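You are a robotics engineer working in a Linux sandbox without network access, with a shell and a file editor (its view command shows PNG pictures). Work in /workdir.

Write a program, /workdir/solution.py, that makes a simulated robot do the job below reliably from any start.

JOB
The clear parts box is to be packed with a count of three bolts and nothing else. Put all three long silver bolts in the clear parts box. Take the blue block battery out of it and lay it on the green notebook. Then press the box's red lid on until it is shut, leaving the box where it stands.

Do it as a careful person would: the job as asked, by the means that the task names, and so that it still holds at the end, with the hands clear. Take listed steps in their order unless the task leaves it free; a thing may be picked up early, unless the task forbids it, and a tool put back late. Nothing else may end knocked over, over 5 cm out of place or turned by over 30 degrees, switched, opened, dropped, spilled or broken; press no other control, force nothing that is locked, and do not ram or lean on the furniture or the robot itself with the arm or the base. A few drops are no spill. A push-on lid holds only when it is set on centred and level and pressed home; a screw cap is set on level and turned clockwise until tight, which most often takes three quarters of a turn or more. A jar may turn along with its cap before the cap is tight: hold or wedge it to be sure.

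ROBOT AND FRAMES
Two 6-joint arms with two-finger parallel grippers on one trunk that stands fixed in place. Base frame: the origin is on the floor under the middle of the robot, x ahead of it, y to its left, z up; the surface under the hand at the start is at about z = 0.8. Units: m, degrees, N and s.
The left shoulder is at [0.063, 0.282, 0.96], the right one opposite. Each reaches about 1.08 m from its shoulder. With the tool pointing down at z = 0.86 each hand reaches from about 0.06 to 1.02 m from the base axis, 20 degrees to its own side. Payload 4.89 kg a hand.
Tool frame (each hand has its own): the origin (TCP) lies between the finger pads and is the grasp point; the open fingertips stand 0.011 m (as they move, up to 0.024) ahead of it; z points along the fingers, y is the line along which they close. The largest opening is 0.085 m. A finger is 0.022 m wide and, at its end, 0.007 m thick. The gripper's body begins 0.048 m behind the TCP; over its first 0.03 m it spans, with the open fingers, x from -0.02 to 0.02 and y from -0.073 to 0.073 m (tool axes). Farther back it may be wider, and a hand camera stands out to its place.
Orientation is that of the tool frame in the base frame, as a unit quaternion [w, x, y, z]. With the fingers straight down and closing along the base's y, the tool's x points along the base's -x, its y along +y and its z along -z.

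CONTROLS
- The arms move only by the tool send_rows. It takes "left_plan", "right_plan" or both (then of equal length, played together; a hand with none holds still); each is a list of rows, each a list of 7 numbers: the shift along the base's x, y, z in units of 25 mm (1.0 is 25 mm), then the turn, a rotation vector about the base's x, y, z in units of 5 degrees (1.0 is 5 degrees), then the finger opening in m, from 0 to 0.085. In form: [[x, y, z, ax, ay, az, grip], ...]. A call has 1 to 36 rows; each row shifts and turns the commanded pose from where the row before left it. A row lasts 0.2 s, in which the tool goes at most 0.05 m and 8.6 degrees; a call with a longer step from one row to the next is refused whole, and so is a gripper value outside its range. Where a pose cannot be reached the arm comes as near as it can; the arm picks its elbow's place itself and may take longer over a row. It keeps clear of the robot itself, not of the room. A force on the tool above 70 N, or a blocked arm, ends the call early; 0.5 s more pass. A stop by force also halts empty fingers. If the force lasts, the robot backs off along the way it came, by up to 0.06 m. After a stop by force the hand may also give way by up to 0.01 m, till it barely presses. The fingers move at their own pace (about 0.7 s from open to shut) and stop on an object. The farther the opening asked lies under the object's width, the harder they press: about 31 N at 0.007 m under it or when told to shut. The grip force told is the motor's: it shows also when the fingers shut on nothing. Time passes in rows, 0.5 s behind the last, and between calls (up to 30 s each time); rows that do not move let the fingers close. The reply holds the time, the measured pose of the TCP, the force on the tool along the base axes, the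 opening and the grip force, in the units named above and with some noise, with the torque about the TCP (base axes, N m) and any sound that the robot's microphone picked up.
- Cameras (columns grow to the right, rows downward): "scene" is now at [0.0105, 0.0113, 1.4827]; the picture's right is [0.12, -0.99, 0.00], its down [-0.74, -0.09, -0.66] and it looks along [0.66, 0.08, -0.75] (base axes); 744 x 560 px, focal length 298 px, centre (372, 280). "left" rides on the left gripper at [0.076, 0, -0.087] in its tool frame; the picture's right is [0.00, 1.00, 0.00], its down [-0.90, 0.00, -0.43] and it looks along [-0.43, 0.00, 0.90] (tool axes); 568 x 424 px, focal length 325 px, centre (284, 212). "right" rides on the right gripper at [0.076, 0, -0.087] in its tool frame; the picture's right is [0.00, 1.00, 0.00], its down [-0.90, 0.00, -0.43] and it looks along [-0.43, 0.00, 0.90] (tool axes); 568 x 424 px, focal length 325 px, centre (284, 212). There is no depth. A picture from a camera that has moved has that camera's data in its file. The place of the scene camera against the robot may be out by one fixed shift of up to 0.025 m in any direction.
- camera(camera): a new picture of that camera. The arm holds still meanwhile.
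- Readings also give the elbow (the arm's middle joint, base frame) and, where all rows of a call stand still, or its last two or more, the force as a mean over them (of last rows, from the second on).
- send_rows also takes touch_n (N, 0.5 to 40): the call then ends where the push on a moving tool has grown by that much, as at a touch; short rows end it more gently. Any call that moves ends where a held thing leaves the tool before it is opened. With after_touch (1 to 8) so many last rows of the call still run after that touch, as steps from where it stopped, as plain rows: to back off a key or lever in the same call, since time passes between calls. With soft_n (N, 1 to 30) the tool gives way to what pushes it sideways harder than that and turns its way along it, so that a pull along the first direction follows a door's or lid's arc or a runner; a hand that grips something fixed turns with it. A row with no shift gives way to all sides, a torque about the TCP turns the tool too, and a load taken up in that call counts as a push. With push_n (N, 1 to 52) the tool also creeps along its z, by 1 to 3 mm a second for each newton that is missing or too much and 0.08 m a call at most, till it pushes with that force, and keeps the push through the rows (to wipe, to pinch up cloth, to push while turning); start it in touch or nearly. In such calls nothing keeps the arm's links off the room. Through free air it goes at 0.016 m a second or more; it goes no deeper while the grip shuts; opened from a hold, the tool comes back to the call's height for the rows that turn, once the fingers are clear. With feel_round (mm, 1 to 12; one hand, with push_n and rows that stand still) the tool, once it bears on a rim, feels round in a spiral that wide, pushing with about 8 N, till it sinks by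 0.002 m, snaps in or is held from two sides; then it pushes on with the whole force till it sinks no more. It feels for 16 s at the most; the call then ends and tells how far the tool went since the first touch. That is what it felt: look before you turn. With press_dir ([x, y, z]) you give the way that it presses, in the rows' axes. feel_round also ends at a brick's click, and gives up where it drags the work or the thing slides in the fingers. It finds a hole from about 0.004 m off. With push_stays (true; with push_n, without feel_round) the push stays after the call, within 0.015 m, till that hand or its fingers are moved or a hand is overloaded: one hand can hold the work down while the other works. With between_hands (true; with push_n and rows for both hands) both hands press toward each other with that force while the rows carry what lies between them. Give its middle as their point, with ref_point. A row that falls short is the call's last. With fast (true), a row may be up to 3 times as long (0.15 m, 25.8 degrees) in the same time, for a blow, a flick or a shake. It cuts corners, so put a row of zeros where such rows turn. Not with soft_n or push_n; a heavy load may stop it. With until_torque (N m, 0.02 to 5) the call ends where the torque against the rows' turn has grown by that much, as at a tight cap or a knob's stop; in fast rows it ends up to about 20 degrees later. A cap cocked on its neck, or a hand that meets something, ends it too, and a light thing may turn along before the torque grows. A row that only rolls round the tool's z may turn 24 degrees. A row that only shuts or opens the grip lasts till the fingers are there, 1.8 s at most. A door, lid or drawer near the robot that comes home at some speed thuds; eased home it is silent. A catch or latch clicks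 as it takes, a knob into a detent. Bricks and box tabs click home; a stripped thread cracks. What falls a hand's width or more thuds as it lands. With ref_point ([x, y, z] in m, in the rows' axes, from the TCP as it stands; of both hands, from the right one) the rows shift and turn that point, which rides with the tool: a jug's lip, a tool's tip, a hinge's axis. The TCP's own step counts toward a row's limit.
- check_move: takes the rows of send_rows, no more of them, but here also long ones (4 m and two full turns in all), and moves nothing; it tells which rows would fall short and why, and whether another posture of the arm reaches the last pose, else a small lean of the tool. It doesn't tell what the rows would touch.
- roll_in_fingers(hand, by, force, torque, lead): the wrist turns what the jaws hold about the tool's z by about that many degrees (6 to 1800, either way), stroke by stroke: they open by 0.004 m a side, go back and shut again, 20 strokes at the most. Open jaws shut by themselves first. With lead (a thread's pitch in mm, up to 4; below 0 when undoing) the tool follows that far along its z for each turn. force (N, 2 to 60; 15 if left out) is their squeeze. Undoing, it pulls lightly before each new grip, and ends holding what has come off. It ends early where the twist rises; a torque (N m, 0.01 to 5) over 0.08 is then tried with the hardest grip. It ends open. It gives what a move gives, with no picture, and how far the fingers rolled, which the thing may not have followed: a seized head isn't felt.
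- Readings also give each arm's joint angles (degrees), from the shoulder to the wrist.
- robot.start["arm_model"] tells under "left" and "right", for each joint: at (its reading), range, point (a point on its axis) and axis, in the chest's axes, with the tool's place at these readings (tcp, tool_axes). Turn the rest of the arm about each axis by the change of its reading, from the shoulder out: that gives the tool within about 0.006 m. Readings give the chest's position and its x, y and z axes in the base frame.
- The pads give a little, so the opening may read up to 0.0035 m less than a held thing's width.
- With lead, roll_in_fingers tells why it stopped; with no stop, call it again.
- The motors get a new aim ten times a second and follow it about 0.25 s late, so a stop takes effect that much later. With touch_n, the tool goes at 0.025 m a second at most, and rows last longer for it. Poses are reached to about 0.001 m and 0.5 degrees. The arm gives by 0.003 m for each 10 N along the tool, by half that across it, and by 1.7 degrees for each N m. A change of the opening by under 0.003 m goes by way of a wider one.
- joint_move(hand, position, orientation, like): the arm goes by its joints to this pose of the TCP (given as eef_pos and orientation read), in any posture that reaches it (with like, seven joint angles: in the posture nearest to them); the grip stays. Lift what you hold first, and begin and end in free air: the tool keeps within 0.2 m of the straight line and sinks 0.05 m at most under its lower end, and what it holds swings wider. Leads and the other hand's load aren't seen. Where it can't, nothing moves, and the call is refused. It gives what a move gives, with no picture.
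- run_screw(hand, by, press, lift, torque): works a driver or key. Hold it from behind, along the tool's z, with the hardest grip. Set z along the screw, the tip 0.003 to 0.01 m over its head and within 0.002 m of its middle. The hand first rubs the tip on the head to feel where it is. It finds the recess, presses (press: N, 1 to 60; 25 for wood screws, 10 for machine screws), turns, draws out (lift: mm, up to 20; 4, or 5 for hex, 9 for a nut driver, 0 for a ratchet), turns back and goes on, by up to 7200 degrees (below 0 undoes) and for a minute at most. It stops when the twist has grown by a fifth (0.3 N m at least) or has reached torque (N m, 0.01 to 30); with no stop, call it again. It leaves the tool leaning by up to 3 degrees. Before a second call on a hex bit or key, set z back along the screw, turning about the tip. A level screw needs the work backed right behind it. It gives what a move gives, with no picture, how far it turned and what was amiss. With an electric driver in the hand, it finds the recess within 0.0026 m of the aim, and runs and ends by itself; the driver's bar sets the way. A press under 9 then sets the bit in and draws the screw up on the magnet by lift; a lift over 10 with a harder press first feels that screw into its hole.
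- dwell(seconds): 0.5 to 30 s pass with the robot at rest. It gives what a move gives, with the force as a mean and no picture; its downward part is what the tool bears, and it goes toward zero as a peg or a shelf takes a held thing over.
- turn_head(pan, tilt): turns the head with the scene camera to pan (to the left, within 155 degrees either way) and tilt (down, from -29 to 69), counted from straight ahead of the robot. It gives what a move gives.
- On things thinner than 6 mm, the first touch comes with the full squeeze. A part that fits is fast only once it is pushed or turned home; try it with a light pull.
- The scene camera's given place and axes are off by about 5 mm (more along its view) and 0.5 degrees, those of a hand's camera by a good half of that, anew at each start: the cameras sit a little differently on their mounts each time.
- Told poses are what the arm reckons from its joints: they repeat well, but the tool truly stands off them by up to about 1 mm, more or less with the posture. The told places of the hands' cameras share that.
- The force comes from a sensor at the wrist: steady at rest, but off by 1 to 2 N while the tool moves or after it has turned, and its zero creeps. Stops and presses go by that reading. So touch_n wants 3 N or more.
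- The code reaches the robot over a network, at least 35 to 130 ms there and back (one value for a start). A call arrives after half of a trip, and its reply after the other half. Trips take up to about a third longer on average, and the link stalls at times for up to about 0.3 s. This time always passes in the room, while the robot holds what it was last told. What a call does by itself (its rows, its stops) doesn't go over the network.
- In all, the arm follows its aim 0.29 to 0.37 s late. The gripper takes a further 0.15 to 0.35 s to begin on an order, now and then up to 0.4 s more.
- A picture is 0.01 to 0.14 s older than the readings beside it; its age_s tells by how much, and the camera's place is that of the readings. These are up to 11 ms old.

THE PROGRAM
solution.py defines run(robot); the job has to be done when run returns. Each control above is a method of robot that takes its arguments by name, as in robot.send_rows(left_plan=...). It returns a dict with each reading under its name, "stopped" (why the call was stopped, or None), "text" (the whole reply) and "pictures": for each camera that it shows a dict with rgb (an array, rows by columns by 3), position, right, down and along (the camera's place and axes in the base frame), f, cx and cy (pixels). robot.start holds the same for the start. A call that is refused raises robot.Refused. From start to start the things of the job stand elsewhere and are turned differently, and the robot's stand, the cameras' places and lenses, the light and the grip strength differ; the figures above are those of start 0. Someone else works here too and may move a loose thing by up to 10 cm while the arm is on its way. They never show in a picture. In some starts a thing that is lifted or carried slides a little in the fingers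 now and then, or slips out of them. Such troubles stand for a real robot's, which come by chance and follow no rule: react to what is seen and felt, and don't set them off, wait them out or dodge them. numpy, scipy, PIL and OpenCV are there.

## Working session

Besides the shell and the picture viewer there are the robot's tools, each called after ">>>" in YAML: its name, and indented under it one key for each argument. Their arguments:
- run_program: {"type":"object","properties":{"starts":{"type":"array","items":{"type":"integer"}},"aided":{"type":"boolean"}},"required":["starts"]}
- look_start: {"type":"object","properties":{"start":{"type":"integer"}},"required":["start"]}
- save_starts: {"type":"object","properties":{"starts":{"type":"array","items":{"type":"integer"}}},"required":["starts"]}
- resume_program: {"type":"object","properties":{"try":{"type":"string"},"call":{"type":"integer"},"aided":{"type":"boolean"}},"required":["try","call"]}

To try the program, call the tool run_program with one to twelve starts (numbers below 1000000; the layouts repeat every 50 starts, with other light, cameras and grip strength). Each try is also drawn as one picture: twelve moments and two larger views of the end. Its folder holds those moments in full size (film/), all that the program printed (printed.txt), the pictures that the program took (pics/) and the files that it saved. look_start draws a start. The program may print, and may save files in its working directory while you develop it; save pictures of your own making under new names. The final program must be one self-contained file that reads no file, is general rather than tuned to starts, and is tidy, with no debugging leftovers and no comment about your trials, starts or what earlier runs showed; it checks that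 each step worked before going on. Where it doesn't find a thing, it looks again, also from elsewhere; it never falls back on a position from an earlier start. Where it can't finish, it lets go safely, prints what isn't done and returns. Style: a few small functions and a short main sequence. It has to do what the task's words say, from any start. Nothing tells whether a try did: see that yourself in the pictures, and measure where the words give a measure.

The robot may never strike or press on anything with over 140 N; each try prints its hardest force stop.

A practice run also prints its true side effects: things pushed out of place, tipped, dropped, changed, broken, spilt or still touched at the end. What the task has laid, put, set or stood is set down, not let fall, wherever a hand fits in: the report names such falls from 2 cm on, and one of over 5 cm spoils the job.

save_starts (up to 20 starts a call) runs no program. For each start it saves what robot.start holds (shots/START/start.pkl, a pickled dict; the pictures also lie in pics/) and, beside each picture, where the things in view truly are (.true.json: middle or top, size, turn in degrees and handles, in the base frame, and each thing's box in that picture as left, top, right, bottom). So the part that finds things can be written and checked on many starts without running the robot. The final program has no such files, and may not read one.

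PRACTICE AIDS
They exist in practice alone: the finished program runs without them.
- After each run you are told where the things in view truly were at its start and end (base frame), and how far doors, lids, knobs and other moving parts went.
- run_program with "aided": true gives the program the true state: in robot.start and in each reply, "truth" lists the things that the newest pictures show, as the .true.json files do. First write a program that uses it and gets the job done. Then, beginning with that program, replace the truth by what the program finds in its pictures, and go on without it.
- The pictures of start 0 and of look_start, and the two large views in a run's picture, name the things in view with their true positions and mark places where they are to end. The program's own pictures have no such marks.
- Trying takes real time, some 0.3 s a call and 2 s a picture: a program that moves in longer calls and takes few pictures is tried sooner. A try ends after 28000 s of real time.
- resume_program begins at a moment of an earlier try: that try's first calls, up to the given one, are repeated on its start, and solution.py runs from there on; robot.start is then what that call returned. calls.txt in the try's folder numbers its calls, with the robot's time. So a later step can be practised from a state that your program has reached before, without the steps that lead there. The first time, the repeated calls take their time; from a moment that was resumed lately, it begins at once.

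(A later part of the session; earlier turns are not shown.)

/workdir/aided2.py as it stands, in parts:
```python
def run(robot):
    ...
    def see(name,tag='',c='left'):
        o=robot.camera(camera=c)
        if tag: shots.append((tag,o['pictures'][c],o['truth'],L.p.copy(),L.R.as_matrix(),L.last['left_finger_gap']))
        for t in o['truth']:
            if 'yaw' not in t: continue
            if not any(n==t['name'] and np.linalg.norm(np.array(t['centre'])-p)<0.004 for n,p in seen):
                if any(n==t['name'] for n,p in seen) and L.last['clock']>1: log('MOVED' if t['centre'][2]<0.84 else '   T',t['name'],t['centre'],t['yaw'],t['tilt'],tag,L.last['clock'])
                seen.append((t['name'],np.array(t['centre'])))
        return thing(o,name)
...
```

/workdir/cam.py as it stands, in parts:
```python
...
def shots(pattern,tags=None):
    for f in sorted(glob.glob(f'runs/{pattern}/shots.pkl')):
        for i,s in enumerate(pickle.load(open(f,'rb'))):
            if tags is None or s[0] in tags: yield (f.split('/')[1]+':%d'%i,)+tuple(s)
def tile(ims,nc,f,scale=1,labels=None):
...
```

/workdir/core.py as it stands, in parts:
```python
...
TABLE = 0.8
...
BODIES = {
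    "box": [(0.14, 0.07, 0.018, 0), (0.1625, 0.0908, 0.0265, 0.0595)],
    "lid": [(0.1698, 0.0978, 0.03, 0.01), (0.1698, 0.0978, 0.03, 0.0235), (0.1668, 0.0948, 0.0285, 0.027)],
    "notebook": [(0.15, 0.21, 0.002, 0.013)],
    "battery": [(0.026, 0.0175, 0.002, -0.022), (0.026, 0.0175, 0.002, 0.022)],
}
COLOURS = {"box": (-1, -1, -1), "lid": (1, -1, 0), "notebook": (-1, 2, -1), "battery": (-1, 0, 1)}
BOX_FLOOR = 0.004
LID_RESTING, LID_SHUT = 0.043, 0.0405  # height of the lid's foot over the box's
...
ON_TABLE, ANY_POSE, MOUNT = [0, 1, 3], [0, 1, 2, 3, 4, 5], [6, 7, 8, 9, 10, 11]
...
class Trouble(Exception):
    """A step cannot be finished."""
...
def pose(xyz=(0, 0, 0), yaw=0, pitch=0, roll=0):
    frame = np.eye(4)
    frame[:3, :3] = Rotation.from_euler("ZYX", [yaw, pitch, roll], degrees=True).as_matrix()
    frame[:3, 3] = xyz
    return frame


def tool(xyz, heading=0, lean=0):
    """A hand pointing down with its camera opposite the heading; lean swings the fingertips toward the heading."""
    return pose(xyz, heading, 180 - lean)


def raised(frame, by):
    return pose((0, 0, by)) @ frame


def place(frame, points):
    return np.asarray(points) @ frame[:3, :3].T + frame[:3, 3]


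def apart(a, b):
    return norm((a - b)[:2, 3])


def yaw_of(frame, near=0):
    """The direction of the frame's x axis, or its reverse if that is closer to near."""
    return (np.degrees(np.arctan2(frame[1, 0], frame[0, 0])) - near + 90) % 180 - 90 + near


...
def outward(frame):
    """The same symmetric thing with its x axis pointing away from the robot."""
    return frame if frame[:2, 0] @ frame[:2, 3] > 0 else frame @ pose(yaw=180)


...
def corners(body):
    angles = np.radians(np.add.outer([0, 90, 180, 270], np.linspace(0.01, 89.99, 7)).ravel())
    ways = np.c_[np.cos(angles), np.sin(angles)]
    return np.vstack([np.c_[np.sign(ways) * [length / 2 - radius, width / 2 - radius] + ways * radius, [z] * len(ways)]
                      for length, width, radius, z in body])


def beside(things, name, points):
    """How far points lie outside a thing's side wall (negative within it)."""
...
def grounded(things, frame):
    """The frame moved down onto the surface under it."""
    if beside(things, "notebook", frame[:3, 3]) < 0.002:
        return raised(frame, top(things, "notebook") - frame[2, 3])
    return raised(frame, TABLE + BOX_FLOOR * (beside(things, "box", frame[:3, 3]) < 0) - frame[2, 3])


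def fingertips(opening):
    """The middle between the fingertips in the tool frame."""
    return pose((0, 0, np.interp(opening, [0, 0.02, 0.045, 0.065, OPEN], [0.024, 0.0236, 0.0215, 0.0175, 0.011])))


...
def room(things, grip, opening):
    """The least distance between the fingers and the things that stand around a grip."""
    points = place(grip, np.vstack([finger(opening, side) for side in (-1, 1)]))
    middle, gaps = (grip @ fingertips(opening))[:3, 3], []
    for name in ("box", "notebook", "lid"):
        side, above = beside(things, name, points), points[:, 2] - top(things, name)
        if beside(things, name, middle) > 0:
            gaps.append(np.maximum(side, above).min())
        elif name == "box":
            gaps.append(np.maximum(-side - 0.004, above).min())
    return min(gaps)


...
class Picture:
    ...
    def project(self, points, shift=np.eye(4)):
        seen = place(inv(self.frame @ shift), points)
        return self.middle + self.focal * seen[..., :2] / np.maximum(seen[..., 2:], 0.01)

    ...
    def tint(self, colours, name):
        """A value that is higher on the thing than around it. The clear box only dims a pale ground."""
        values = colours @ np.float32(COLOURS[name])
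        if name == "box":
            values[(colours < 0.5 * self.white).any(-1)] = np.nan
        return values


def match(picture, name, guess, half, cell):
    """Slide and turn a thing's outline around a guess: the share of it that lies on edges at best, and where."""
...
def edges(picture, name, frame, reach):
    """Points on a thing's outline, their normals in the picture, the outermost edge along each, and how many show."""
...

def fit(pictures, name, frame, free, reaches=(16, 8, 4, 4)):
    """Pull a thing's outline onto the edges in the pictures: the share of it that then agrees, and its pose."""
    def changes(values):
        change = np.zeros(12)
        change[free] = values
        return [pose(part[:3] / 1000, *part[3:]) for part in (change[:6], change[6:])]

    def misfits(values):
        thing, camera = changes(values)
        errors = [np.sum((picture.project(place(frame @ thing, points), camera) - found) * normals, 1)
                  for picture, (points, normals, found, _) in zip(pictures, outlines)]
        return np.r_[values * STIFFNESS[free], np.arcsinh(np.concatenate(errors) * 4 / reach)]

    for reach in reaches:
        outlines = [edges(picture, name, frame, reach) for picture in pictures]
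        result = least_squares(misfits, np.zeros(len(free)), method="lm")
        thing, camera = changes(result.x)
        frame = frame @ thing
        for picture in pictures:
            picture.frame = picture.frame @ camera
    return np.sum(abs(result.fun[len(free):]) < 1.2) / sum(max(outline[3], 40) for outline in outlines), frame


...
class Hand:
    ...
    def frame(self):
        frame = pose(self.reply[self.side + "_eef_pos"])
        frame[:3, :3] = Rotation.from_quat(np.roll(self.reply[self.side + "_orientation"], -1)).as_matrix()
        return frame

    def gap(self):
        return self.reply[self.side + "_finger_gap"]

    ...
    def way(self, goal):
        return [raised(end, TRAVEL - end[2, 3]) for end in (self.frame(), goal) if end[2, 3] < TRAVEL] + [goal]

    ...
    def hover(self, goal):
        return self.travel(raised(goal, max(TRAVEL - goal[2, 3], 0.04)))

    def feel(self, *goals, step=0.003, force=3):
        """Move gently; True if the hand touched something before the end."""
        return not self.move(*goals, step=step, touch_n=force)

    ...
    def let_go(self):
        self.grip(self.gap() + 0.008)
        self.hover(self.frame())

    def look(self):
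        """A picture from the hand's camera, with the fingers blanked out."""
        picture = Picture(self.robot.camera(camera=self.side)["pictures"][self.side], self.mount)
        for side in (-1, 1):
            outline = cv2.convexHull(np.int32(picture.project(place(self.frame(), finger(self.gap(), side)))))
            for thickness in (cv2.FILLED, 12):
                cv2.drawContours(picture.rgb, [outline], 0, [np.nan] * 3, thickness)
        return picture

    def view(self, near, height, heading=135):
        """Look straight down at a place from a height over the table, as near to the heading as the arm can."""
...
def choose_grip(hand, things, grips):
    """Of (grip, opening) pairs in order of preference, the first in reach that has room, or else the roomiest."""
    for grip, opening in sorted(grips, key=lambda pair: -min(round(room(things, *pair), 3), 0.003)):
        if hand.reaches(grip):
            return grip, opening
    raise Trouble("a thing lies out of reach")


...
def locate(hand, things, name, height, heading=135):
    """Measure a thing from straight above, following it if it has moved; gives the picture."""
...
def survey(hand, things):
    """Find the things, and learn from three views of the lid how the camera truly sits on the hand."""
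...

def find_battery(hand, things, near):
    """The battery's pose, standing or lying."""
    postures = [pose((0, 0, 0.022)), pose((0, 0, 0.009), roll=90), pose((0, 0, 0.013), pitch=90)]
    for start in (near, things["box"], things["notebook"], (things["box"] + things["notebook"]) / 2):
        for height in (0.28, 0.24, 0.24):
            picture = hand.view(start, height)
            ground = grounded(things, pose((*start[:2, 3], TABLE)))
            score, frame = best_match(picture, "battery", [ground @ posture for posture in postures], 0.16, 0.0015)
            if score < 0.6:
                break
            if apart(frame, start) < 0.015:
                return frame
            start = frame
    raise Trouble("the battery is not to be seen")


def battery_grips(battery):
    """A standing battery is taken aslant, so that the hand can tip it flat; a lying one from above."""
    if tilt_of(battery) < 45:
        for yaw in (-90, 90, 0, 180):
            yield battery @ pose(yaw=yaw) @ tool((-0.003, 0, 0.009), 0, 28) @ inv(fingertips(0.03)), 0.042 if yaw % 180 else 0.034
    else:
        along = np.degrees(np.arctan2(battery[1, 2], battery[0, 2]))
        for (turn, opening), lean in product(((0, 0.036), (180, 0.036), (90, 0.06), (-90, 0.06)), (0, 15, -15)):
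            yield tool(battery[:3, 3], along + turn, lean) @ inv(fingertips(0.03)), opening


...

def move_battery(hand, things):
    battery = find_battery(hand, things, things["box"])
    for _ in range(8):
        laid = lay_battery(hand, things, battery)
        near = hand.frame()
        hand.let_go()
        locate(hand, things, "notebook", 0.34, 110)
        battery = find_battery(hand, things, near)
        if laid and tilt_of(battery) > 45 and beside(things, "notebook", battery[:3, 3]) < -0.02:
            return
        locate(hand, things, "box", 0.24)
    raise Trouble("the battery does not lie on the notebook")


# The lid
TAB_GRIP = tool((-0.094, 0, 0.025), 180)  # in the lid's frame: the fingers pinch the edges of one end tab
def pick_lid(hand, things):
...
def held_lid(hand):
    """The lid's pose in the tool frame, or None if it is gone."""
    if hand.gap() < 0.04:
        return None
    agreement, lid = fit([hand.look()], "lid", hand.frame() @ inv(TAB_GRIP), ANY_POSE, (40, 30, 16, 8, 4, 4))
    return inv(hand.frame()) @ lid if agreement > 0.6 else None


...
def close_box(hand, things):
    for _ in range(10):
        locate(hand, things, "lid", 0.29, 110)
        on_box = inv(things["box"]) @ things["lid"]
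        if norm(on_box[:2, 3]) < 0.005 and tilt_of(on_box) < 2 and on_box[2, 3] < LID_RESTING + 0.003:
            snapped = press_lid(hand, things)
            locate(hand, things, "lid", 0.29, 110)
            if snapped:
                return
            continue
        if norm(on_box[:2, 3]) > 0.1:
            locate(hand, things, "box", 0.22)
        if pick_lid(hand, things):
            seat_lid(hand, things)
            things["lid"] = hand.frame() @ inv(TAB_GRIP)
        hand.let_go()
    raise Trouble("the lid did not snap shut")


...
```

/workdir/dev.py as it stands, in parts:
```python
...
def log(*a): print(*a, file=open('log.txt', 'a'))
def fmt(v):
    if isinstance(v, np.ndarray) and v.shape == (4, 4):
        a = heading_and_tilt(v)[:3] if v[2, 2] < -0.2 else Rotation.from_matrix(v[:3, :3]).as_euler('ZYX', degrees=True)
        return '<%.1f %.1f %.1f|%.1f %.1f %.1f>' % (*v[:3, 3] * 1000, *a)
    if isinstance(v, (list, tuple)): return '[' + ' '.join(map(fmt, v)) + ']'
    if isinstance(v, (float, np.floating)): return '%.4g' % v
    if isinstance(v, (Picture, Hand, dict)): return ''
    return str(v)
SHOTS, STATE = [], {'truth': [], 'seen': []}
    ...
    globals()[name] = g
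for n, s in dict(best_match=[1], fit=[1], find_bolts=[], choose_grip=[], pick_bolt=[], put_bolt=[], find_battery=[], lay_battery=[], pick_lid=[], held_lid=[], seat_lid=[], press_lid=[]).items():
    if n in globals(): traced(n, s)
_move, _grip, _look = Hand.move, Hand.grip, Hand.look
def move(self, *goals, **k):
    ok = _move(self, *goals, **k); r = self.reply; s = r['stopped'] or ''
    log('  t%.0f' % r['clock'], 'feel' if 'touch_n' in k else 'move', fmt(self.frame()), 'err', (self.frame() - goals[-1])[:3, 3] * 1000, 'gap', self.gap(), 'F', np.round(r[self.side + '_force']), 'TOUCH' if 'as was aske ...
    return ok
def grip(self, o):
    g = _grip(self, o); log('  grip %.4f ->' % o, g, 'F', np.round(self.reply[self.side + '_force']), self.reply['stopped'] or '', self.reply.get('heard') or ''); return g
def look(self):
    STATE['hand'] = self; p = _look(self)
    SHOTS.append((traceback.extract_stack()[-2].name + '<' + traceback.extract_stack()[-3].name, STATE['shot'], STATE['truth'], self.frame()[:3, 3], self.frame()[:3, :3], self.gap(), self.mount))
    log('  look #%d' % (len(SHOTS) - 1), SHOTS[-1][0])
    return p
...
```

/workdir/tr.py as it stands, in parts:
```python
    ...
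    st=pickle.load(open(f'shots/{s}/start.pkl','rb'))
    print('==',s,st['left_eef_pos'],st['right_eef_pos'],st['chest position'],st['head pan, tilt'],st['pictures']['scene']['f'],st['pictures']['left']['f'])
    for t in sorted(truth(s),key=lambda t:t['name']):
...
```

```bash
cd /workdir && grep -v "look #" runs/013_start0/log.txt | grep -v "^best_match \(box\|notebook\|lid\)" | cut -c1-150 | sed -n '14,50p;95,200p'
```

```text
  t24 move <628.5 -198.4 926.9|20.2 -5.7 14.0> err [-1.1 -0.4  0.6] gap 0.0851 F [0. 0. 1.]  
fit lid -> [1 <582.5 -215.6 803.0|45.0 0.2 0.2>]
  t28 move <565.5 -167.2 956.6|109.9 -14.3 -5.1> err [0.4 0.6 0.3] gap 0.0851 F [1. 4. 2.]  
fit lid -> [1 <582.2 -215.1 802.8|45.0 0.2 -0.2>]
fit lid -> [1 <582.1 -215.5 800.0|45.0 0.0 0.0>]
  t31 move <872.3 152.6 957.0|134.9 -10.6 -10.0> err [0.3 0.6 0.7] gap 0.0851 F [1. 4. 2.]  
fit box -> [1 <868.5 120.0 800.0|45.0 0.0 0.0>]
  t33 move <832.7 155.6 955.8|134.8 -10.7 -11.0> err [ 0.1 -0.3 -0.5] gap 0.0851 F [1. 4. 2.]  
fit box -> [1 <868.5 120.1 800.0|44.9 0.0 0.0>]
  t35 move <694.3 8.1 1036.6|110.4 -13.8 -5.1> err [-0.3  0.3  0.3] gap 0.0851 F [1. 4. 2.]  
fit notebook -> [0.9583 <689.1 -28.1 800.0|36.7 0.0 0.0>]
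  t36 move <672.2 19.8 1036.1|110.0 -14.3 -5.0> err [ 0.5  0.1 -0.2] gap 0.0851 F [1. 4. 2.]  
fit notebook -> [0.9542 <688.9 -27.7 800.0|36.7 0.0 0.0>]
find_bolts -> [<626.5 -7.9 810.0|128.0 0.0 0.0> <691.7 41.8 810.0|128.0 0.0 0.0> <687.7 -89.5 810.0|128.0 0.0 0.0>]
  t39 move <608.8 39.9 916.1|109.9 -14.4 -5.3> err [-0.3 -0.  -0.2] gap 0.0851 F [2. 4. 2.]  
find_bolts -> [<627.9 -8.1 810.0|128.0 0.0 0.0>]
choose_grip -> [<627.9 -8.1 836.6|128.0 0.0 0.0> 0.02]
  t41 move <628.2 -8.2 910.3|127.7 0.3 0.4> err [ 0.3 -0.1  0.3] gap 0.0199 F [1. 5. 2.]  
  t45 feel <628.2 -8.5 843.0|128.2 0.3 -0.2> err [ 0.3 -0.4  0.4] gap 0.0199 F [ 0. -0.  0.]  
  t46 feel <628.0 -8.4 836.9|128.2 -0.2 -0.2> err [ 0.1 -0.3 16.3] gap 0.0199 F [-0.  0.  1.] TOUCH 
  grip 0.0000 -> 0.0036 F [ 0. -0.  0.]  
  t49 move <627.8 -8.3 909.8|128.2 -0.2 -0.2> err [-0.2  0.1 -0.2] gap 0.0036 F [-0.  1. -0.]  
pick_bolt -> True
  t52 move <880.3 142.3 910.2|135.0 -14.2 -13.8> err [ 0.6 -0.6  0.2] gap 0.0036 F [-0.  0. -0.]  
      TRUE long bolt [0.887, 0.137, 0.892] 136.0 26
      TRUE long bolt [0.692, -0.088, 0.816] 126.0 30
      TRUE long bolt [0.697, 0.04, 0.816] 127.0 30
fit box -> [1 <868.7 120.1 800.0|45.0 0.0 0.0>]
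  t56 feel <880.2 142.6 837.0|134.9 -14.3 -14.3> err [ 0.4 -0.3  0.4] gap 0.0036 F [ 0. -0. -1.]  
put_bolt -> True
  grip 0.0116 -> 0.012 F [ 0. -0. -0.]  
  t59 move <880.0 142.6 909.3|134.9 -14.3 -14.3> err [-0.2  0.  -0.7] gap 0.012 F [ 0.  0. -0.]  
  t61 move <832.5 157.0 936.5|134.9 -10.4 -11.0> err [-0.2  0.9  0.2] gap 0.0851 F [-0.  0. -1.]  
      TRUE long bolt [0.894, 0.139, 0.806] 128.0 150
      TRUE clear parts box [0.87, 0.121, 0.83] -135.0 0
fit box -> [1 <868.6 120.1 800.0|45.0 0.0 0.0>]
find_bolts -> [<892.8 137.8 810.0|128.0 0.0 0.0>]
      TRUE long bolt [0.882, 0.133, 0.807] 134.0 30
fit box -> [1 <868.7 120.0 800.0|44.9 0.0 0.0>]
find_bolts -> [<892.2 137.1 810.0|128.0 0.0 0.0> <878.6 124.5 810.0|136.0 0.0 0.0> <880.1 131.5 810.0|128.0 0.0 0.0>]
  t117 move <832.6 155.8 976.3|134.9 -10.7 -10.7> err [-0.2 -0.2  0. ] gap 0.0851 F [0. 0. 0.]  
best_match battery -> [0.85 <843.2 96.0 826.0|50.0 0.0 0.0>]
  t119 move <807.0 132.3 935.9|134.9 -10.5 -10.3> err [-0.3  0.3 -0.4] gap 0.0851 F [0. 0. 0.]  
best_match battery -> [0.813 <843.2 94.5 826.0|50.0 0.0 0.0>]
find_battery -> <843.2 94.5 826.0|50.0 0.0 0.0>
choose_grip -> [<834.4 84.1 855.1|50.0 21.4 -18.0> 0.034]
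  t123 move <835.0 84.4 910.7|50.1 21.5 -17.9> err [0.6 0.3 0.7] gap 0.0336 F [-0. -1. -1.]  
  t127 feel <834.9 84.3 856.3|50.1 21.5 -17.9> err [0.5 0.2 1.2] gap 0.0336 F [ 0. -0. -0.]  
  grip 0.0000 -> 0.0177 F [ 0. -0. -0.]  
  t133 move <684.3 2.2 865.1|100.4 -61.0 -10.8> err [ 0.3  0.4 -0.2] gap 0.0177 F [ 1. -0.  0.]  
  t136 feel <684.2 1.9 841.9|100.3 -61.1 -10.8> err [ 0.2  0.1 14.6] gap 0.0177 F [ 0. -0.  1.] TOUCH 
lay_battery -> True
  grip 0.0257 -> 0.0256 F [-0.  0. -0.]  
  t138 move <684.5 1.8 910.2|100.0 -61.0 -11.1> err [ 0.4 -0.1  0.2] gap 0.0256 F [ 0. -0. -2.]  
  t141 move <671.1 20.9 1036.0|110.1 -14.1 -4.7> err [-0.6  1.2 -0.3] gap 0.0851 F [0. 1. 0.]  
      TRUE block battery [0.69, -0.026, 0.826] 106.0 90
fit notebook -> [0.9625 <689.1 -28.1 800.0|36.6 0.0 0.0>]
  t142 move <649.2 37.4 976.2|135.3 -10.8 -10.6> err [ 1.  -0.5 -0.1] gap 0.0851 F [0. 2. 1.]  
best_match battery -> [0.8794 <688.7 -28.1 826.0|100.0 90.0 0.0>]
  t144 move <652.1 7.5 936.3|134.8 -10.4 -10.9> err [-0.6 -0.4  0. ] gap 0.0851 F [1. 1. 1.]  
best_match battery -> [0.8924 <688.7 -28.1 826.0|100.0 90.0 0.0>]
find_battery -> <688.7 -28.1 826.0|100.0 90.0 0.0>
  t147 move <564.3 -167.6 986.8|109.9 -14.3 -5.3> err [-0.4  0.   0.5] gap 0.0851 F [ 0.  1. -0.]  
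fit lid -> [1 <582.2 -215.4 799.6|45.0 0.0 -0.0>]
  t151 move <833.6 156.2 915.9|134.8 -10.7 -10.2> err [ 0.8  0.2 -0.4] gap 0.0851 F [0. 2. 0.]  
fit box -> [1 <868.7 120.3 800.0|45.0 0.0 0.0>]
choose_grip -> [<515.6 -281.8 824.6|-135.0 -0.0 -0.0> 0.065]
  t160 move <513.8 -281.2 908.0|-135.0 0.0 -0.1> err [-1.8  0.6 -2. ] gap 0.0652 F [-1. -7. -4.]  
fit lid -> [1 <582.1 -215.7 799.6|44.9 0.0 -0.0>]
  t161 move <515.9 -281.7 855.0|-135.0 -0.0 0.4> err [0.4 0.4 0.4] gap 0.0652 F [-1. -7. -4.]  
  t164 feel <516.0 -281.5 824.5|-135.0 -0.1 -0.1> err [ 0.5  0.6 -0.1] gap 0.0652 F [-0. -0.  0.]  
  grip 0.0560 -> 0.056 F [-0.  0. -1.]  
  grip 0.0000 -> 0.05 F [-0.  0. -0.]  
pick_lid -> True
  t169 move <516.0 -281.5 874.2|-135.0 -0.1 -0.0> err [ 0.   0.  -0.4] gap 0.05 F [-0.  0. -2.]  
      TRUE lid [0.583, -0.215, 0.868] -135.0 0
fit lid -> [1 <582.9 -214.7 849.7|44.7 0.2 0.2>]
held_lid -> <94.6 0.1 24.4|-179.6 0.4 -0.2>
  t172 move <659.8 -88.5 912.3|-135.0 0.2 -0.5> err [-0.6 -0.4  0.2] gap 0.05 F [ 0.  0. -0.]  
      TRUE lid [0.727, -0.022, 0.907] -135.0 1
fit lid -> [1 <727.1 -21.6 888.7|44.7 -0.5 -0.1>]
held_lid -> <94.6 0.3 24.5|-179.7 0.1 -0.0>
  t174 move <801.9 53.3 912.4|-134.5 -0.3 -0.1> err [ 0.1 -0.  -0. ] gap 0.05 F [ 0.  0. -1.]  
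      TRUE lid [0.869, 0.121, 0.906] -135.0 0
fit lid -> [1 <868.5 120.6 887.2|45.2 0.2 0.3>]
held_lid -> <94.7 0.2 25.0|-179.6 0.6 -0.1>
  t175 move <802.1 53.3 891.7|-134.5 -0.2 -0.2> err [ 0.4  0.1 -0.1] gap 0.05 F [ 0.  0. -1.]  
      TRUE lid [0.869, 0.12, 0.886] -135.0 0
fit lid -> [0.9298 <866.1 118.1 868.5|45.1 0.0 -10.8>]
held_lid -> <91.0 0.2 23.2|-179.6 -10.6 -0.1>
  t177 move <807.4 53.1 888.1|-134.9 7.4 7.0> err [-0.2  0.5  1.4] gap 0.05 F [-1.  0.  3.]  
  t178 feel <807.4 52.6 888.0|-134.9 7.4 7.0> err [-0.2 -0.  25.3] gap 0.05 F [ 0. -1.  1.] TOUCH 
seat_lid -> True
  grip 0.0580 -> 0.058 F [-0.  0. -1.]  
  t180 move <807.4 53.4 927.7|-134.9 7.3 7.0> err [ 0.   0.8 -0.3] gap 0.058 F [-0.  0. -1.]  
  t188 move <854.5 168.2 985.5|110.2 -14.0 -5.5> err [ 1.2 -2.  -0.8] gap 0.0847 F [1. 8. 4.]  
      TRUE long bolt [0.894, 0.14, 0.806] 128.0 150
      TRUE long bolt [0.882, 0.134, 0.807] 134.0 30
      TRUE lid [0.871, 0.121, 0.864] -135.0 4
fit lid -> [1 <868.0 121.2 845.4|45.3 2.6 3.4>]
choose_grip -> [<803.8 54.2 874.7|-134.8 0.5 4.3> 0.065]
  t196 move <803.9 53.3 913.6|-134.9 0.5 4.5> err [ 0.1 -0.9 -1.1] gap 0.0648 F [-0.  0. -0.]  
fit lid -> [1 <868.8 121.2 845.4|45.1 2.6 3.4>]
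  t198 move <806.5 54.0 904.0|-134.9 0.3 4.0> err [-0.2 -0.1 -0.5] gap 0.0648 F [ 0.  0. -1.]  
  t200 feel <804.8 53.7 874.7|-135.0 0.4 4.5> err [ 0.3 -0.7  0.1] gap 0.0648 F [-0.  0. -0.]  
  grip 0.0560 -> 0.056 F [-0. -1.  0.]  
  grip 0.0000 -> 0.05 F [-0.  0.  0.]  
pick_lid -> True
  t205 move <804.6 53.9 925.1|-135.0 0.4 4.5> err [-0.1  0.2  0.2] gap 0.05 F [ 0. -0. -1.]  
      TRUE lid [0.871, 0.121, 0.914] -135.0 4
fit lid -> [1 <869.2 121.5 895.4|45.4 3.0 3.1>]
held_lid -> <94.9 -0.6 25.0|-180.3 -0.3 -0.1>
  t208 move <659.1 -88.2 912.8|-135.4 0.5 0.2> err [-0.9 -0.   0. ] gap 0.05 F [-0.  0. -0.]  
      TRUE lid [0.727, -0.021, 0.907] -135.0 0
fit lid -> [1 <726.6 -20.7 887.9|44.9 -0.1 -0.1>]
held_lid -> <95.3 -0.5 25.2|-180.4 -0.6 -0.1>
  t210 move <802.1 52.9 912.4|-135.4 0.5 0.3> err [ 0.8  0.1 -0.6] gap 0.05 F [-0. -0.  0.]  
      TRUE lid [0.869, 0.12, 0.906] -135.0 0
fit lid -> [1 <869.2 120.2 887.6|44.9 0.0 0.4>]
held_lid -> <95.0 -0.6 25.0|-180.3 -0.2 -0.2>
  t211 move <801.2 52.7 892.0|-135.4 0.4 -0.2> err [-0.3 -0.4  0.3] gap 0.05 F [ 0.  0. -0.]  
      TRUE lid [0.868, 0.12, 0.886] -135.0 1
fit lid -> [0.9107 <865.6 117.7 869.7|44.9 -0.5 -11.2>]
held_lid -> <91.3 -1.1 23.0|-180.3 -11.4 0.2>
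  t212 move <808.0 52.2 888.3|-135.0 7.8 8.2> err [ 0.3 -0.   1.7] gap 0.05 F [-0. -1.  4.]  
  t214 feel <807.7 51.6 888.0|-135.0 7.8 8.1> err [-0.  -0.6 25.4] gap 0.05 F [ 0. -0.  2.] TOUCH 
seat_lid -> True
  grip 0.0580 -> 0.058 F [ 0. -0.  0.]  
  t216 move <807.8 52.4 927.2|-135.0 7.8 8.1> err [ 0.2 -0.2 -0.9] gap 0.058 F [ 0. -0.  0.]  
  t224 move <854.1 167.7 985.2|109.7 -14.0 -5.2> err [ 0.9 -1.6 -1.1] gap 0.0847 F [2. 8. 4.]  
      TRUE long bolt [0.895, 0.14, 0.806] 127.0 150
      TRUE clear parts box [0.87, 0.122, 0.83] -136.0 0
      TRUE long bolt [0.878, 0.129, 0.807] 136.0 30
      TRUE long bolt [0.883, 0.134, 0.807] 133.0 30
      TRUE lid [0.872, 0.121, 0.865] -136.0 7
fit lid -> [1 <868.7 122.3 846.6|44.0 1.2 7.5>]
choose_grip -> [<803.8 55.1 873.4|-136.1 4.6 6.1> 0.065]
  t232 move <804.4 56.7 913.0|-135.8 4.4 6.1> err [ 0.6  1.6 -0.4] gap 0.0648 F [0. 0. 0.]  
fit lid -> [1 <869.3 122.4 846.6|43.8 1.3 7.5>]
  t233 move <807.3 52.7 903.6|-136.3 4.5 6.1> err [-0.1 -0.3  0.5] gap 0.0648 F [ 1. -0. -0.]  
  t236 feel <804.4 54.7 874.0|-136.3 4.5 6.1> err [ 0.2 -0.7  0.6] gap 0.0648 F [-0.  0.  0.]  
  grip 0.0560 -> 0.056 F [-0.  0. -0.]  
  grip 0.0000 -> 0.05 F [0. 0. 0.]  
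```

```bash
cd /workdir && cat > tv.py <<'E'
from core import *
import core
from cam import shots,tile,save
import pickle,time,tr,sys
np.set_printoptions(suppress=True,precision=2,linewidth=200)
NAMES={'box':'clear parts box','lid':'lid','notebook':'notebook','battery':'block battery','bolt':'long bolt'}
def true(T,name):
    r=[t for t in T if t['name']==NAMES[name]]
    if name=='bolt': return r
    if not r: return None
    t=r[0]; c=t['centre']
    return pose((c[0],c[1],{'lid':c[2]-0.018,'battery':c[2]-0.002}.get(name,0.8)),t['yaw'])
def err(f,t): return np.r_[(inv(t)@f)[:3,3]*1000,(yaw_of(f)-yaw_of(t)+90)%180-90]
def show(v): return np.r_[v[:3,3]*1000,Rotation.from_matrix(v[:3,:3]).as_euler('ZYX',degrees=True)].round(1)
class Fake:
    def __init__(s,x):
        s.x=x; s.start={'left_eef_pos':x[4],'left_orientation':np.roll(Rotation.from_matrix(x[5]).as_quat(),1),'left_finger_gap':x[6]}
    def camera(s,camera): return {'pictures':{'left':s.x[2]}}
def hand_of(x):
    h=Hand(Fake(x),'left')
    if len(x)>7: h.mount=x[7]
    return h
def draw(p,name,g,reach=8):
    im=np.uint8(np.nan_to_num(p.rgb)).copy(); pts,n,fo,_=edges(p,name,g,reach)
    cv2.polylines(im,[cv2.convexHull(np.int32(p.project(place(g,corners(BODIES[name])))))],True,(0,255,255))
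    for u in fo: cv2.circle(im,tuple(np.int32(u).tolist()),2,(255,255,0),-1)
    return im
E
cat > t1.py <<'E'
from tv import *
X=[x for x in shots('013_*') if x[1].startswith('held_lid')]
ims=[]
for x in X[2:4]:
    h=hand_of(x); p=h.look(); g=h.frame()@inv(TAB_GRIP); ims.append(draw(p,'lid',g,40))
    for r in (40,30,16,8,4):
        q,g=fit([p],'lid',g,ANY_POSE,(r,)); print(r,q,show(g))
    ims.append(draw(p,'lid',g,8))
tile(ims,2,'pics/a.png',1.2)
E
python3 t1.py
```

```text
40 1.0 [868.3 120.5 887.2  45.2   0.3   1.4]
30 1.0 [868.5 120.6 887.2  45.2   0.3   0.4]
16 0.9830508474576272 [868.4 120.6 887.2  45.2   0.3   1.1]
8 1.0 [868.5 120.7 887.2  45.2   0.2   0.3]
4 1.0 [868.5 120.6 887.2  45.2   0.2   0.2]
40 1.0 [865.4 116.9 867.2  44.8  -0.6  -3.2]
30 1.0 [865.5 117.1 867.9  44.9  -0.7  -7.2]
16 0.9666666666666667 [866.  117.7 868.6  44.9  -0.5 -10. ]
8 0.9649122807017544 [866.2 118.1 868.6  45.   -0.1 -11.2]
4 0.9137931034482759 [866.2 118.3 868.8  45.1  -0.  -11.8]
```

View /workdir/pics/a.png

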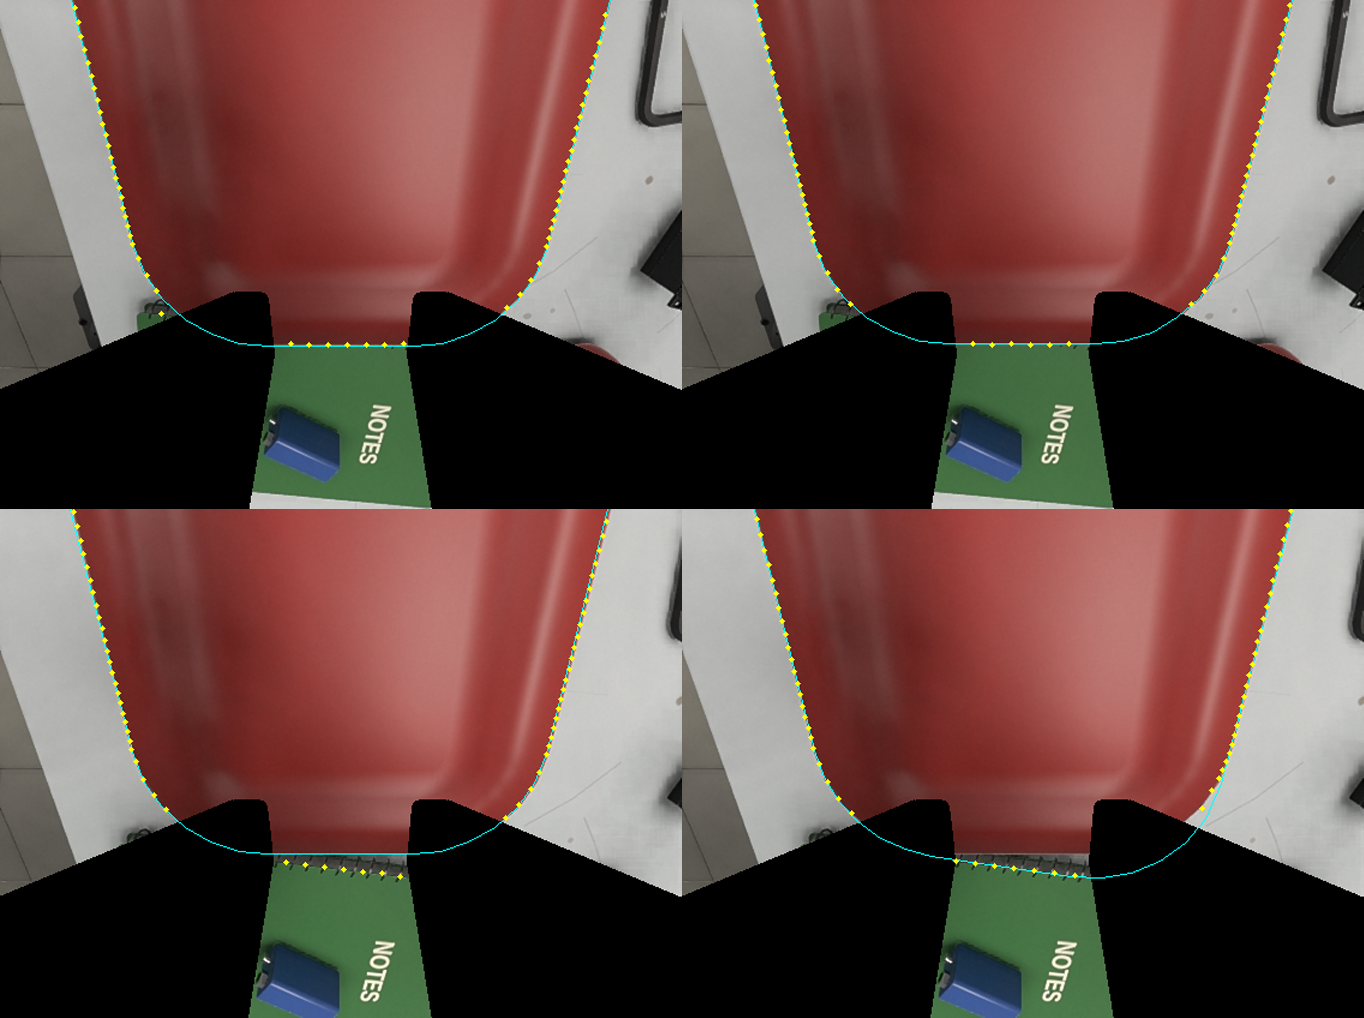

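```bash
cd /workdir && cat > ed.py <<'E'
import re
class Ed:
    def __init__(s,f='core.py'): s.f=f; s.s=open(f).read()
    def r(s,a,b):
        assert s.s.count(a)==1,(s.s.count(a),a); s.s=s.s.replace(a,b)
    def fn(s,name,new):
        m=re.search(r'^def %s\(.*?(?=\n\n\n|\Z)'%name,s.s,re.S|re.M); s.s=s.s[:m.start()]+new.strip('\n')+s.s[m.end():]
    def __enter__(s): return s
    def __exit__(s,t,*a):
        if t is None: open(s.f,'w').write(s.s)
E
python3 - <<'E'
from ed import Ed
with Ed() as e:
    e.r('''    "battery": [(0.026, 0.0175, 0.002, -0.022), (0.026, 0.0175, 0.002, 0.022)],
''','''    "standing battery": [(0.026, 0.0175, 0.002, 0), (0.026, 0.0175, 0.002, 0.044)],
    "flat battery": [(0.044, 0.026, 0.002, 0), (0.044, 0.026, 0.002, 0.0175)],
    "edgewise battery": [(0.044, 0.0175, 0.002, 0), (0.044, 0.0175, 0.002, 0.026)],
''')
    e.r('''        values = colours @ np.float32(COLOURS[name])
        if name == "box":
            values[(colours < 0.5 * self.white).any(-1)] = np.nan
        return values
''','''        if name == "box":
            return np.where((colours > 0.5 * self.white).all(-1), -colours.sum(-1), np.nan)
        return np.maximum(colours @ np.float32(COLOURS[name.split()[-1]]), 0)
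''')
    e.r('"box": (-1, -1, -1), ','')
    e.r('''    def look(self):
        """A picture from the hand's camera, with the fingers blanked out."""''','''    def look(self, blanked=(-1, 1)):
        """A picture from the hand's camera, with the fingers on the given sides blanked out."""''')
    e.r('''        for side in (-1, 1):
            outline''','''        for side in blanked:
            outline''')
    e.r('fit([hand.look()], "lid", hand.frame()','fit([hand.look(blanked=())], "lid", hand.frame()')
    e.r('round(room(things, *pair), 3), 0.003)','round(room(things, *pair), 3), 0.002)')
    e.fn('find_battery','''
def find_battery(hand, things, near):
    """The battery's body (standing or lying) and pose."""
    for battery in (near, things["box"], things["notebook"], (things["box"] + things["notebook"]) / 2):
        for height in (0.28, 0.22, 0.22):
            picture, guess = hand.view(battery, height), grounded(things, pose((*battery[:2, 3], TABLE)))
            score, battery, body = max(((*match(picture, body, guess, 0.16, 0.0015), body)
                                        for body in BODIES if "battery" in body), key=lambda found: found[0])
            if score < 0.6:
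                break
            if apart(battery, guess) < 0.015:
                return body, outward(fit([picture], body, battery, ON_TABLE, (6, 4))[1])
    raise Trouble("the battery is not to be seen")
''')
    e.fn('battery_grips','''
def battery_grips(body, battery):
    """A standing battery is taken aslant, so that the hand can tip it flat; a lying one from above."""
    length, width, _, height = BODIES[body][-1]
    standing = body == "standing battery"
    for yaw, lean in product((-90, 90, 0, 180), [28]) if standing else product((0, 180, 90, -90), (0, -15, 15)):
        span = length if yaw % 180 else width
        tips = battery @ pose(yaw=yaw) @ tool((-0.003 * standing, 0, height - 0.012), 0, lean)
        yield tips @ inv(fingertips(span)), span + 0.013
''')
    e.fn('lay_battery','''
def lay_battery(hand, things, body, battery):
    """Pick the battery up and lay it on the notebook; False if it was missed or lost on the way."""
    grip, hand.opening = choose_grip(hand, things, battery_grips(body, battery))
    hand.hover(grip)
    hand.feel(grip, step=0.005)
    if hand.grip(0) < 0.014:
        return False
    goal = tool(place(things["notebook"], (0, 0, 0.022)), 100, -62 if body == "standing battery" else 0)
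    goal = goal @ pose(-place(inv(hand.frame()) @ battery, (0, 0, BODIES[body][-1][3] / 2)))
    lifted = raised(hand.frame(), 0.085)
    over = pose((*(goal - lifted)[:2, 3], 0)) @ lifted
    if not hand.move(lifted, over, raised(goal, 0.03)) or hand.gap() < 0.014:
        return False
    return hand.feel(raised(goal, -0.008)) and hand.gap() > 0.014
''')
    e.fn('move_battery','''
def move_battery(hand, things):
    body, battery = find_battery(hand, things, things["box"])
    for _ in range(8):
        laid = lay_battery(hand, things, body, battery)
        near = hand.frame()
        hand.let_go()
        locate(hand, things, "notebook", 0.34, 110)
        body, battery = find_battery(hand, things, near)
        if laid and body != "standing battery" and beside(things, "notebook", battery[:3, 3]) < -0.02:
            return
        locate(hand, things, "box", 0.24)
    raise Trouble("the battery does not lie on the notebook")
''')
    e.s=e.s.replace('"lid", 0.29, 110)','"lid", 0.31, -135)').replace('locate(hand, things, "box", 0.22)','locate(hand, things, "box", 0.29, -135)')
with Ed('dev.py') as e:
    e.r("def look(self):\n    STATE['hand'] = self; p = _look(self)","def look(self, **k):\n    STATE['hand'] = self; p = _look(self, **k)")
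    e.r("dict(best_match=[1], fit","dict(fit")
E
cat > e.py <<'E'


def experiment(robot):
    hand, things = Hand(robot, "left"), {}
    survey(hand, things)
    for mode, dx, dy in [(0,0,0),(0,.8,0),(0,-.8,0),(0,0,.8),(0,0,-.8),(0,1.6,0),(0,-1.6,0),(0,0,1.6),(0,0,-1.6),(0,0,2.6),(0,0,-2.6)]:
        locate(hand, things, "lid", 0.31, -135)
        locate(hand, things, "box", 0.29, -135)
        home = things["lid"]
        if not pick_lid(hand, things):
            log('RESULT nopick'); hand.let_go(); continue
        seat = raised(things["box"], LID_RESTING) @ pose((dx/1000, dy/1000, 0))
        hand.move(raised(hand.frame(), 0.05), step=0.02)
        held = held_lid(hand)
        hand.move(seat @ pose((-0.2, 0, 0.045)) @ inv(held), raised(seat, 0.045) @ inv(held), raised(seat, 0.024) @ inv(held), step=0.025)
        held = held_lid(hand)
        hand.move(raised(seat, 0.021) @ inv(held))
        t = hand.feel(raised(seat, -0.003) @ inv(held), step=0.0015, force=4)
        h2 = held_lid(hand)
        log('RESULT', mode, dx, dy, t, fmt(inv(things["box"]) @ hand.frame() @ held), fmt(inv(things["box"]) @ hand.frame() @ h2), hand.reply.get('heard'))
        hand.move(raised(hand.frame(), 0.05), step=0.01)
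        hand.move(raised(home, 0.09) @ inv(h2), raised(home, 0.015) @ inv(h2))
        hand.feel(raised(home, -0.001) @ inv(h2))
        hand.let_go()
E
cat core.py dev.py e.py > solution.py
```

```text
(no output)
```

>>> run_program:
  starts: [3]
  aided: true

```text
start 3: the program ran to its end; ended at 423 s after 308 calls; force stops 0; side effects: tub was pushed out of place; picture: runs/014_start3/film.png
truly, at the start (base frame, m): long bolt middle [0.712, 0.001, 0.817], turned 136.0 degrees; clear parts box middle [0.976, 0.156, 0.83], turned -135.0 degrees; long bolt middle [0.784, -0.069, 0.817], turned 136.0 degrees; long bolt middle [0.768, 0.058, 0.817], turned 136.0 degrees; block battery middle [0.951, 0.131, 0.828], turned -135.0 degrees; notebook middle [0.777, -0.006, 0.806], turned -134.0 degrees; hand brush middle [0.568, -0.133, 0.818], turned -132.0 degrees; lid middle [0.689, -0.18, 0.818], turned -135.0 degrees; pliers middle [0.744, -0.291, 0.808], turned -143.0 degrees
truly, at the end (base frame, m): long bolt middle [0.693, -0.008, 0.816], turned 127.0 degrees; clear parts box middle [0.886, 0.049, 0.83], turned -136.0 degrees; long bolt middle [0.757, -0.085, 0.816], turned 128.0 degrees; long bolt middle [0.756, 0.044, 0.816], turned 127.0 degrees; notebook middle [0.751, -0.026, 0.806], turned -141.0 degrees; lid middle [0.689, -0.182, 0.825], turned -138.0 degrees; hand brush middle [0.564, -0.135, 0.818], turned -130.0 degrees; pliers middle [0.744, -0.291, 0.808], turned -143.0 degrees; insulating tape middle [0.75, -0.467, 0.809], turned -135.0 degrees; black fan lead middle [0.907, -0.333, 0.802]; cross screwdriver middle [0.894, -0.145, 0.815], turned -131.0 degrees; top tool cabinet drawer middle [0.705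, -0.14, 0.537], slid to 0.0 (shut 0.0, open 0.315)
truly, parts that move: fan rotor turns from 0 (shut) to 360 (open) degrees: 0 at the start, 0 to 0 on the way, 0 at the end; top tool cabinet drawer slides from 0 (shut) to 315 (open) mm: 0 at the start, 0 to 0 on the way, 0 at the end; second tool cabinet drawer slides from 0 (shut) to 315 (open) mm: 0 at the start, 0 to 0 on the way, 0 at the end
```

```bash
cd /workdir; grep -E "RESULT|cpu|TRUE clear" runs/014_start3/log.txt | cut -c1-170
```

```text
      TRUE clear parts box [0.976, 0.156, 0.83] -135.0 0
RESULT 0 0 0 True <0.7 -0.5 42.5|-0.1 -0.4 0.1> <1.0 -0.4 42.3|-0.1 -0.3 0.1> None
      TRUE clear parts box [0.886, 0.05, 0.83] -136.0 0
RESULT 0 0.8 0 False <0.7 -0.1 41.8|0.1 -0.3 0.1> <0.6 -0.1 42.1|0.0 -0.3 -0.0> None
RESULT 0 -0.8 0 False <-0.4 -0.8 41.1|-0.1 -0.2 0.2> <-0.0 -0.8 46.3|-0.2 -3.7 0.3> None
      TRUE clear parts box [0.886, 0.049, 0.83] -136.0 0
RESULT 0 0 0.8 False <0.1 0.2 41.2|-0.1 -0.2 -0.1> <-0.0 0.3 42.0|-0.1 -0.3 -0.1> None
RESULT nopick
RESULT 0 1.6 0 True <1.3 -0.5 50.1|-0.0 0.1 -0.1> <1.2 -0.7 50.3|-0.1 0.1 -0.0> None
RESULT 0 -1.6 0 True <-1.8 -0.8 47.7|-0.0 -0.1 0.2> <-1.4 -0.8 54.1|0.0 -4.3 0.1> None
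RESULT 0 0 1.6 True <-0.5 0.1 49.9|-0.3 -0.2 -0.5> <-0.4 0.3 50.0|-0.3 -0.3 -0.5> None
RESULT 0 0 -1.6 True <0.1 -2.3 50.5|-0.4 -0.1 0.3> <0.1 -2.2 50.6|-0.4 -0.2 0.1> None
RESULT 0 0 2.6 True <-0.4 2.2 47.8|0.1 0.0 -0.4> <0.0 2.4 54.2|0.1 -4.2 -0.1> None
RESULT 0 0 -2.6 True <0.3 -2.7 50.0|0.1 -0.0 -0.1> <0.3 -2.6 50.7|0.1 -0.1 -0.2> None
cpu 12 shots 71
```

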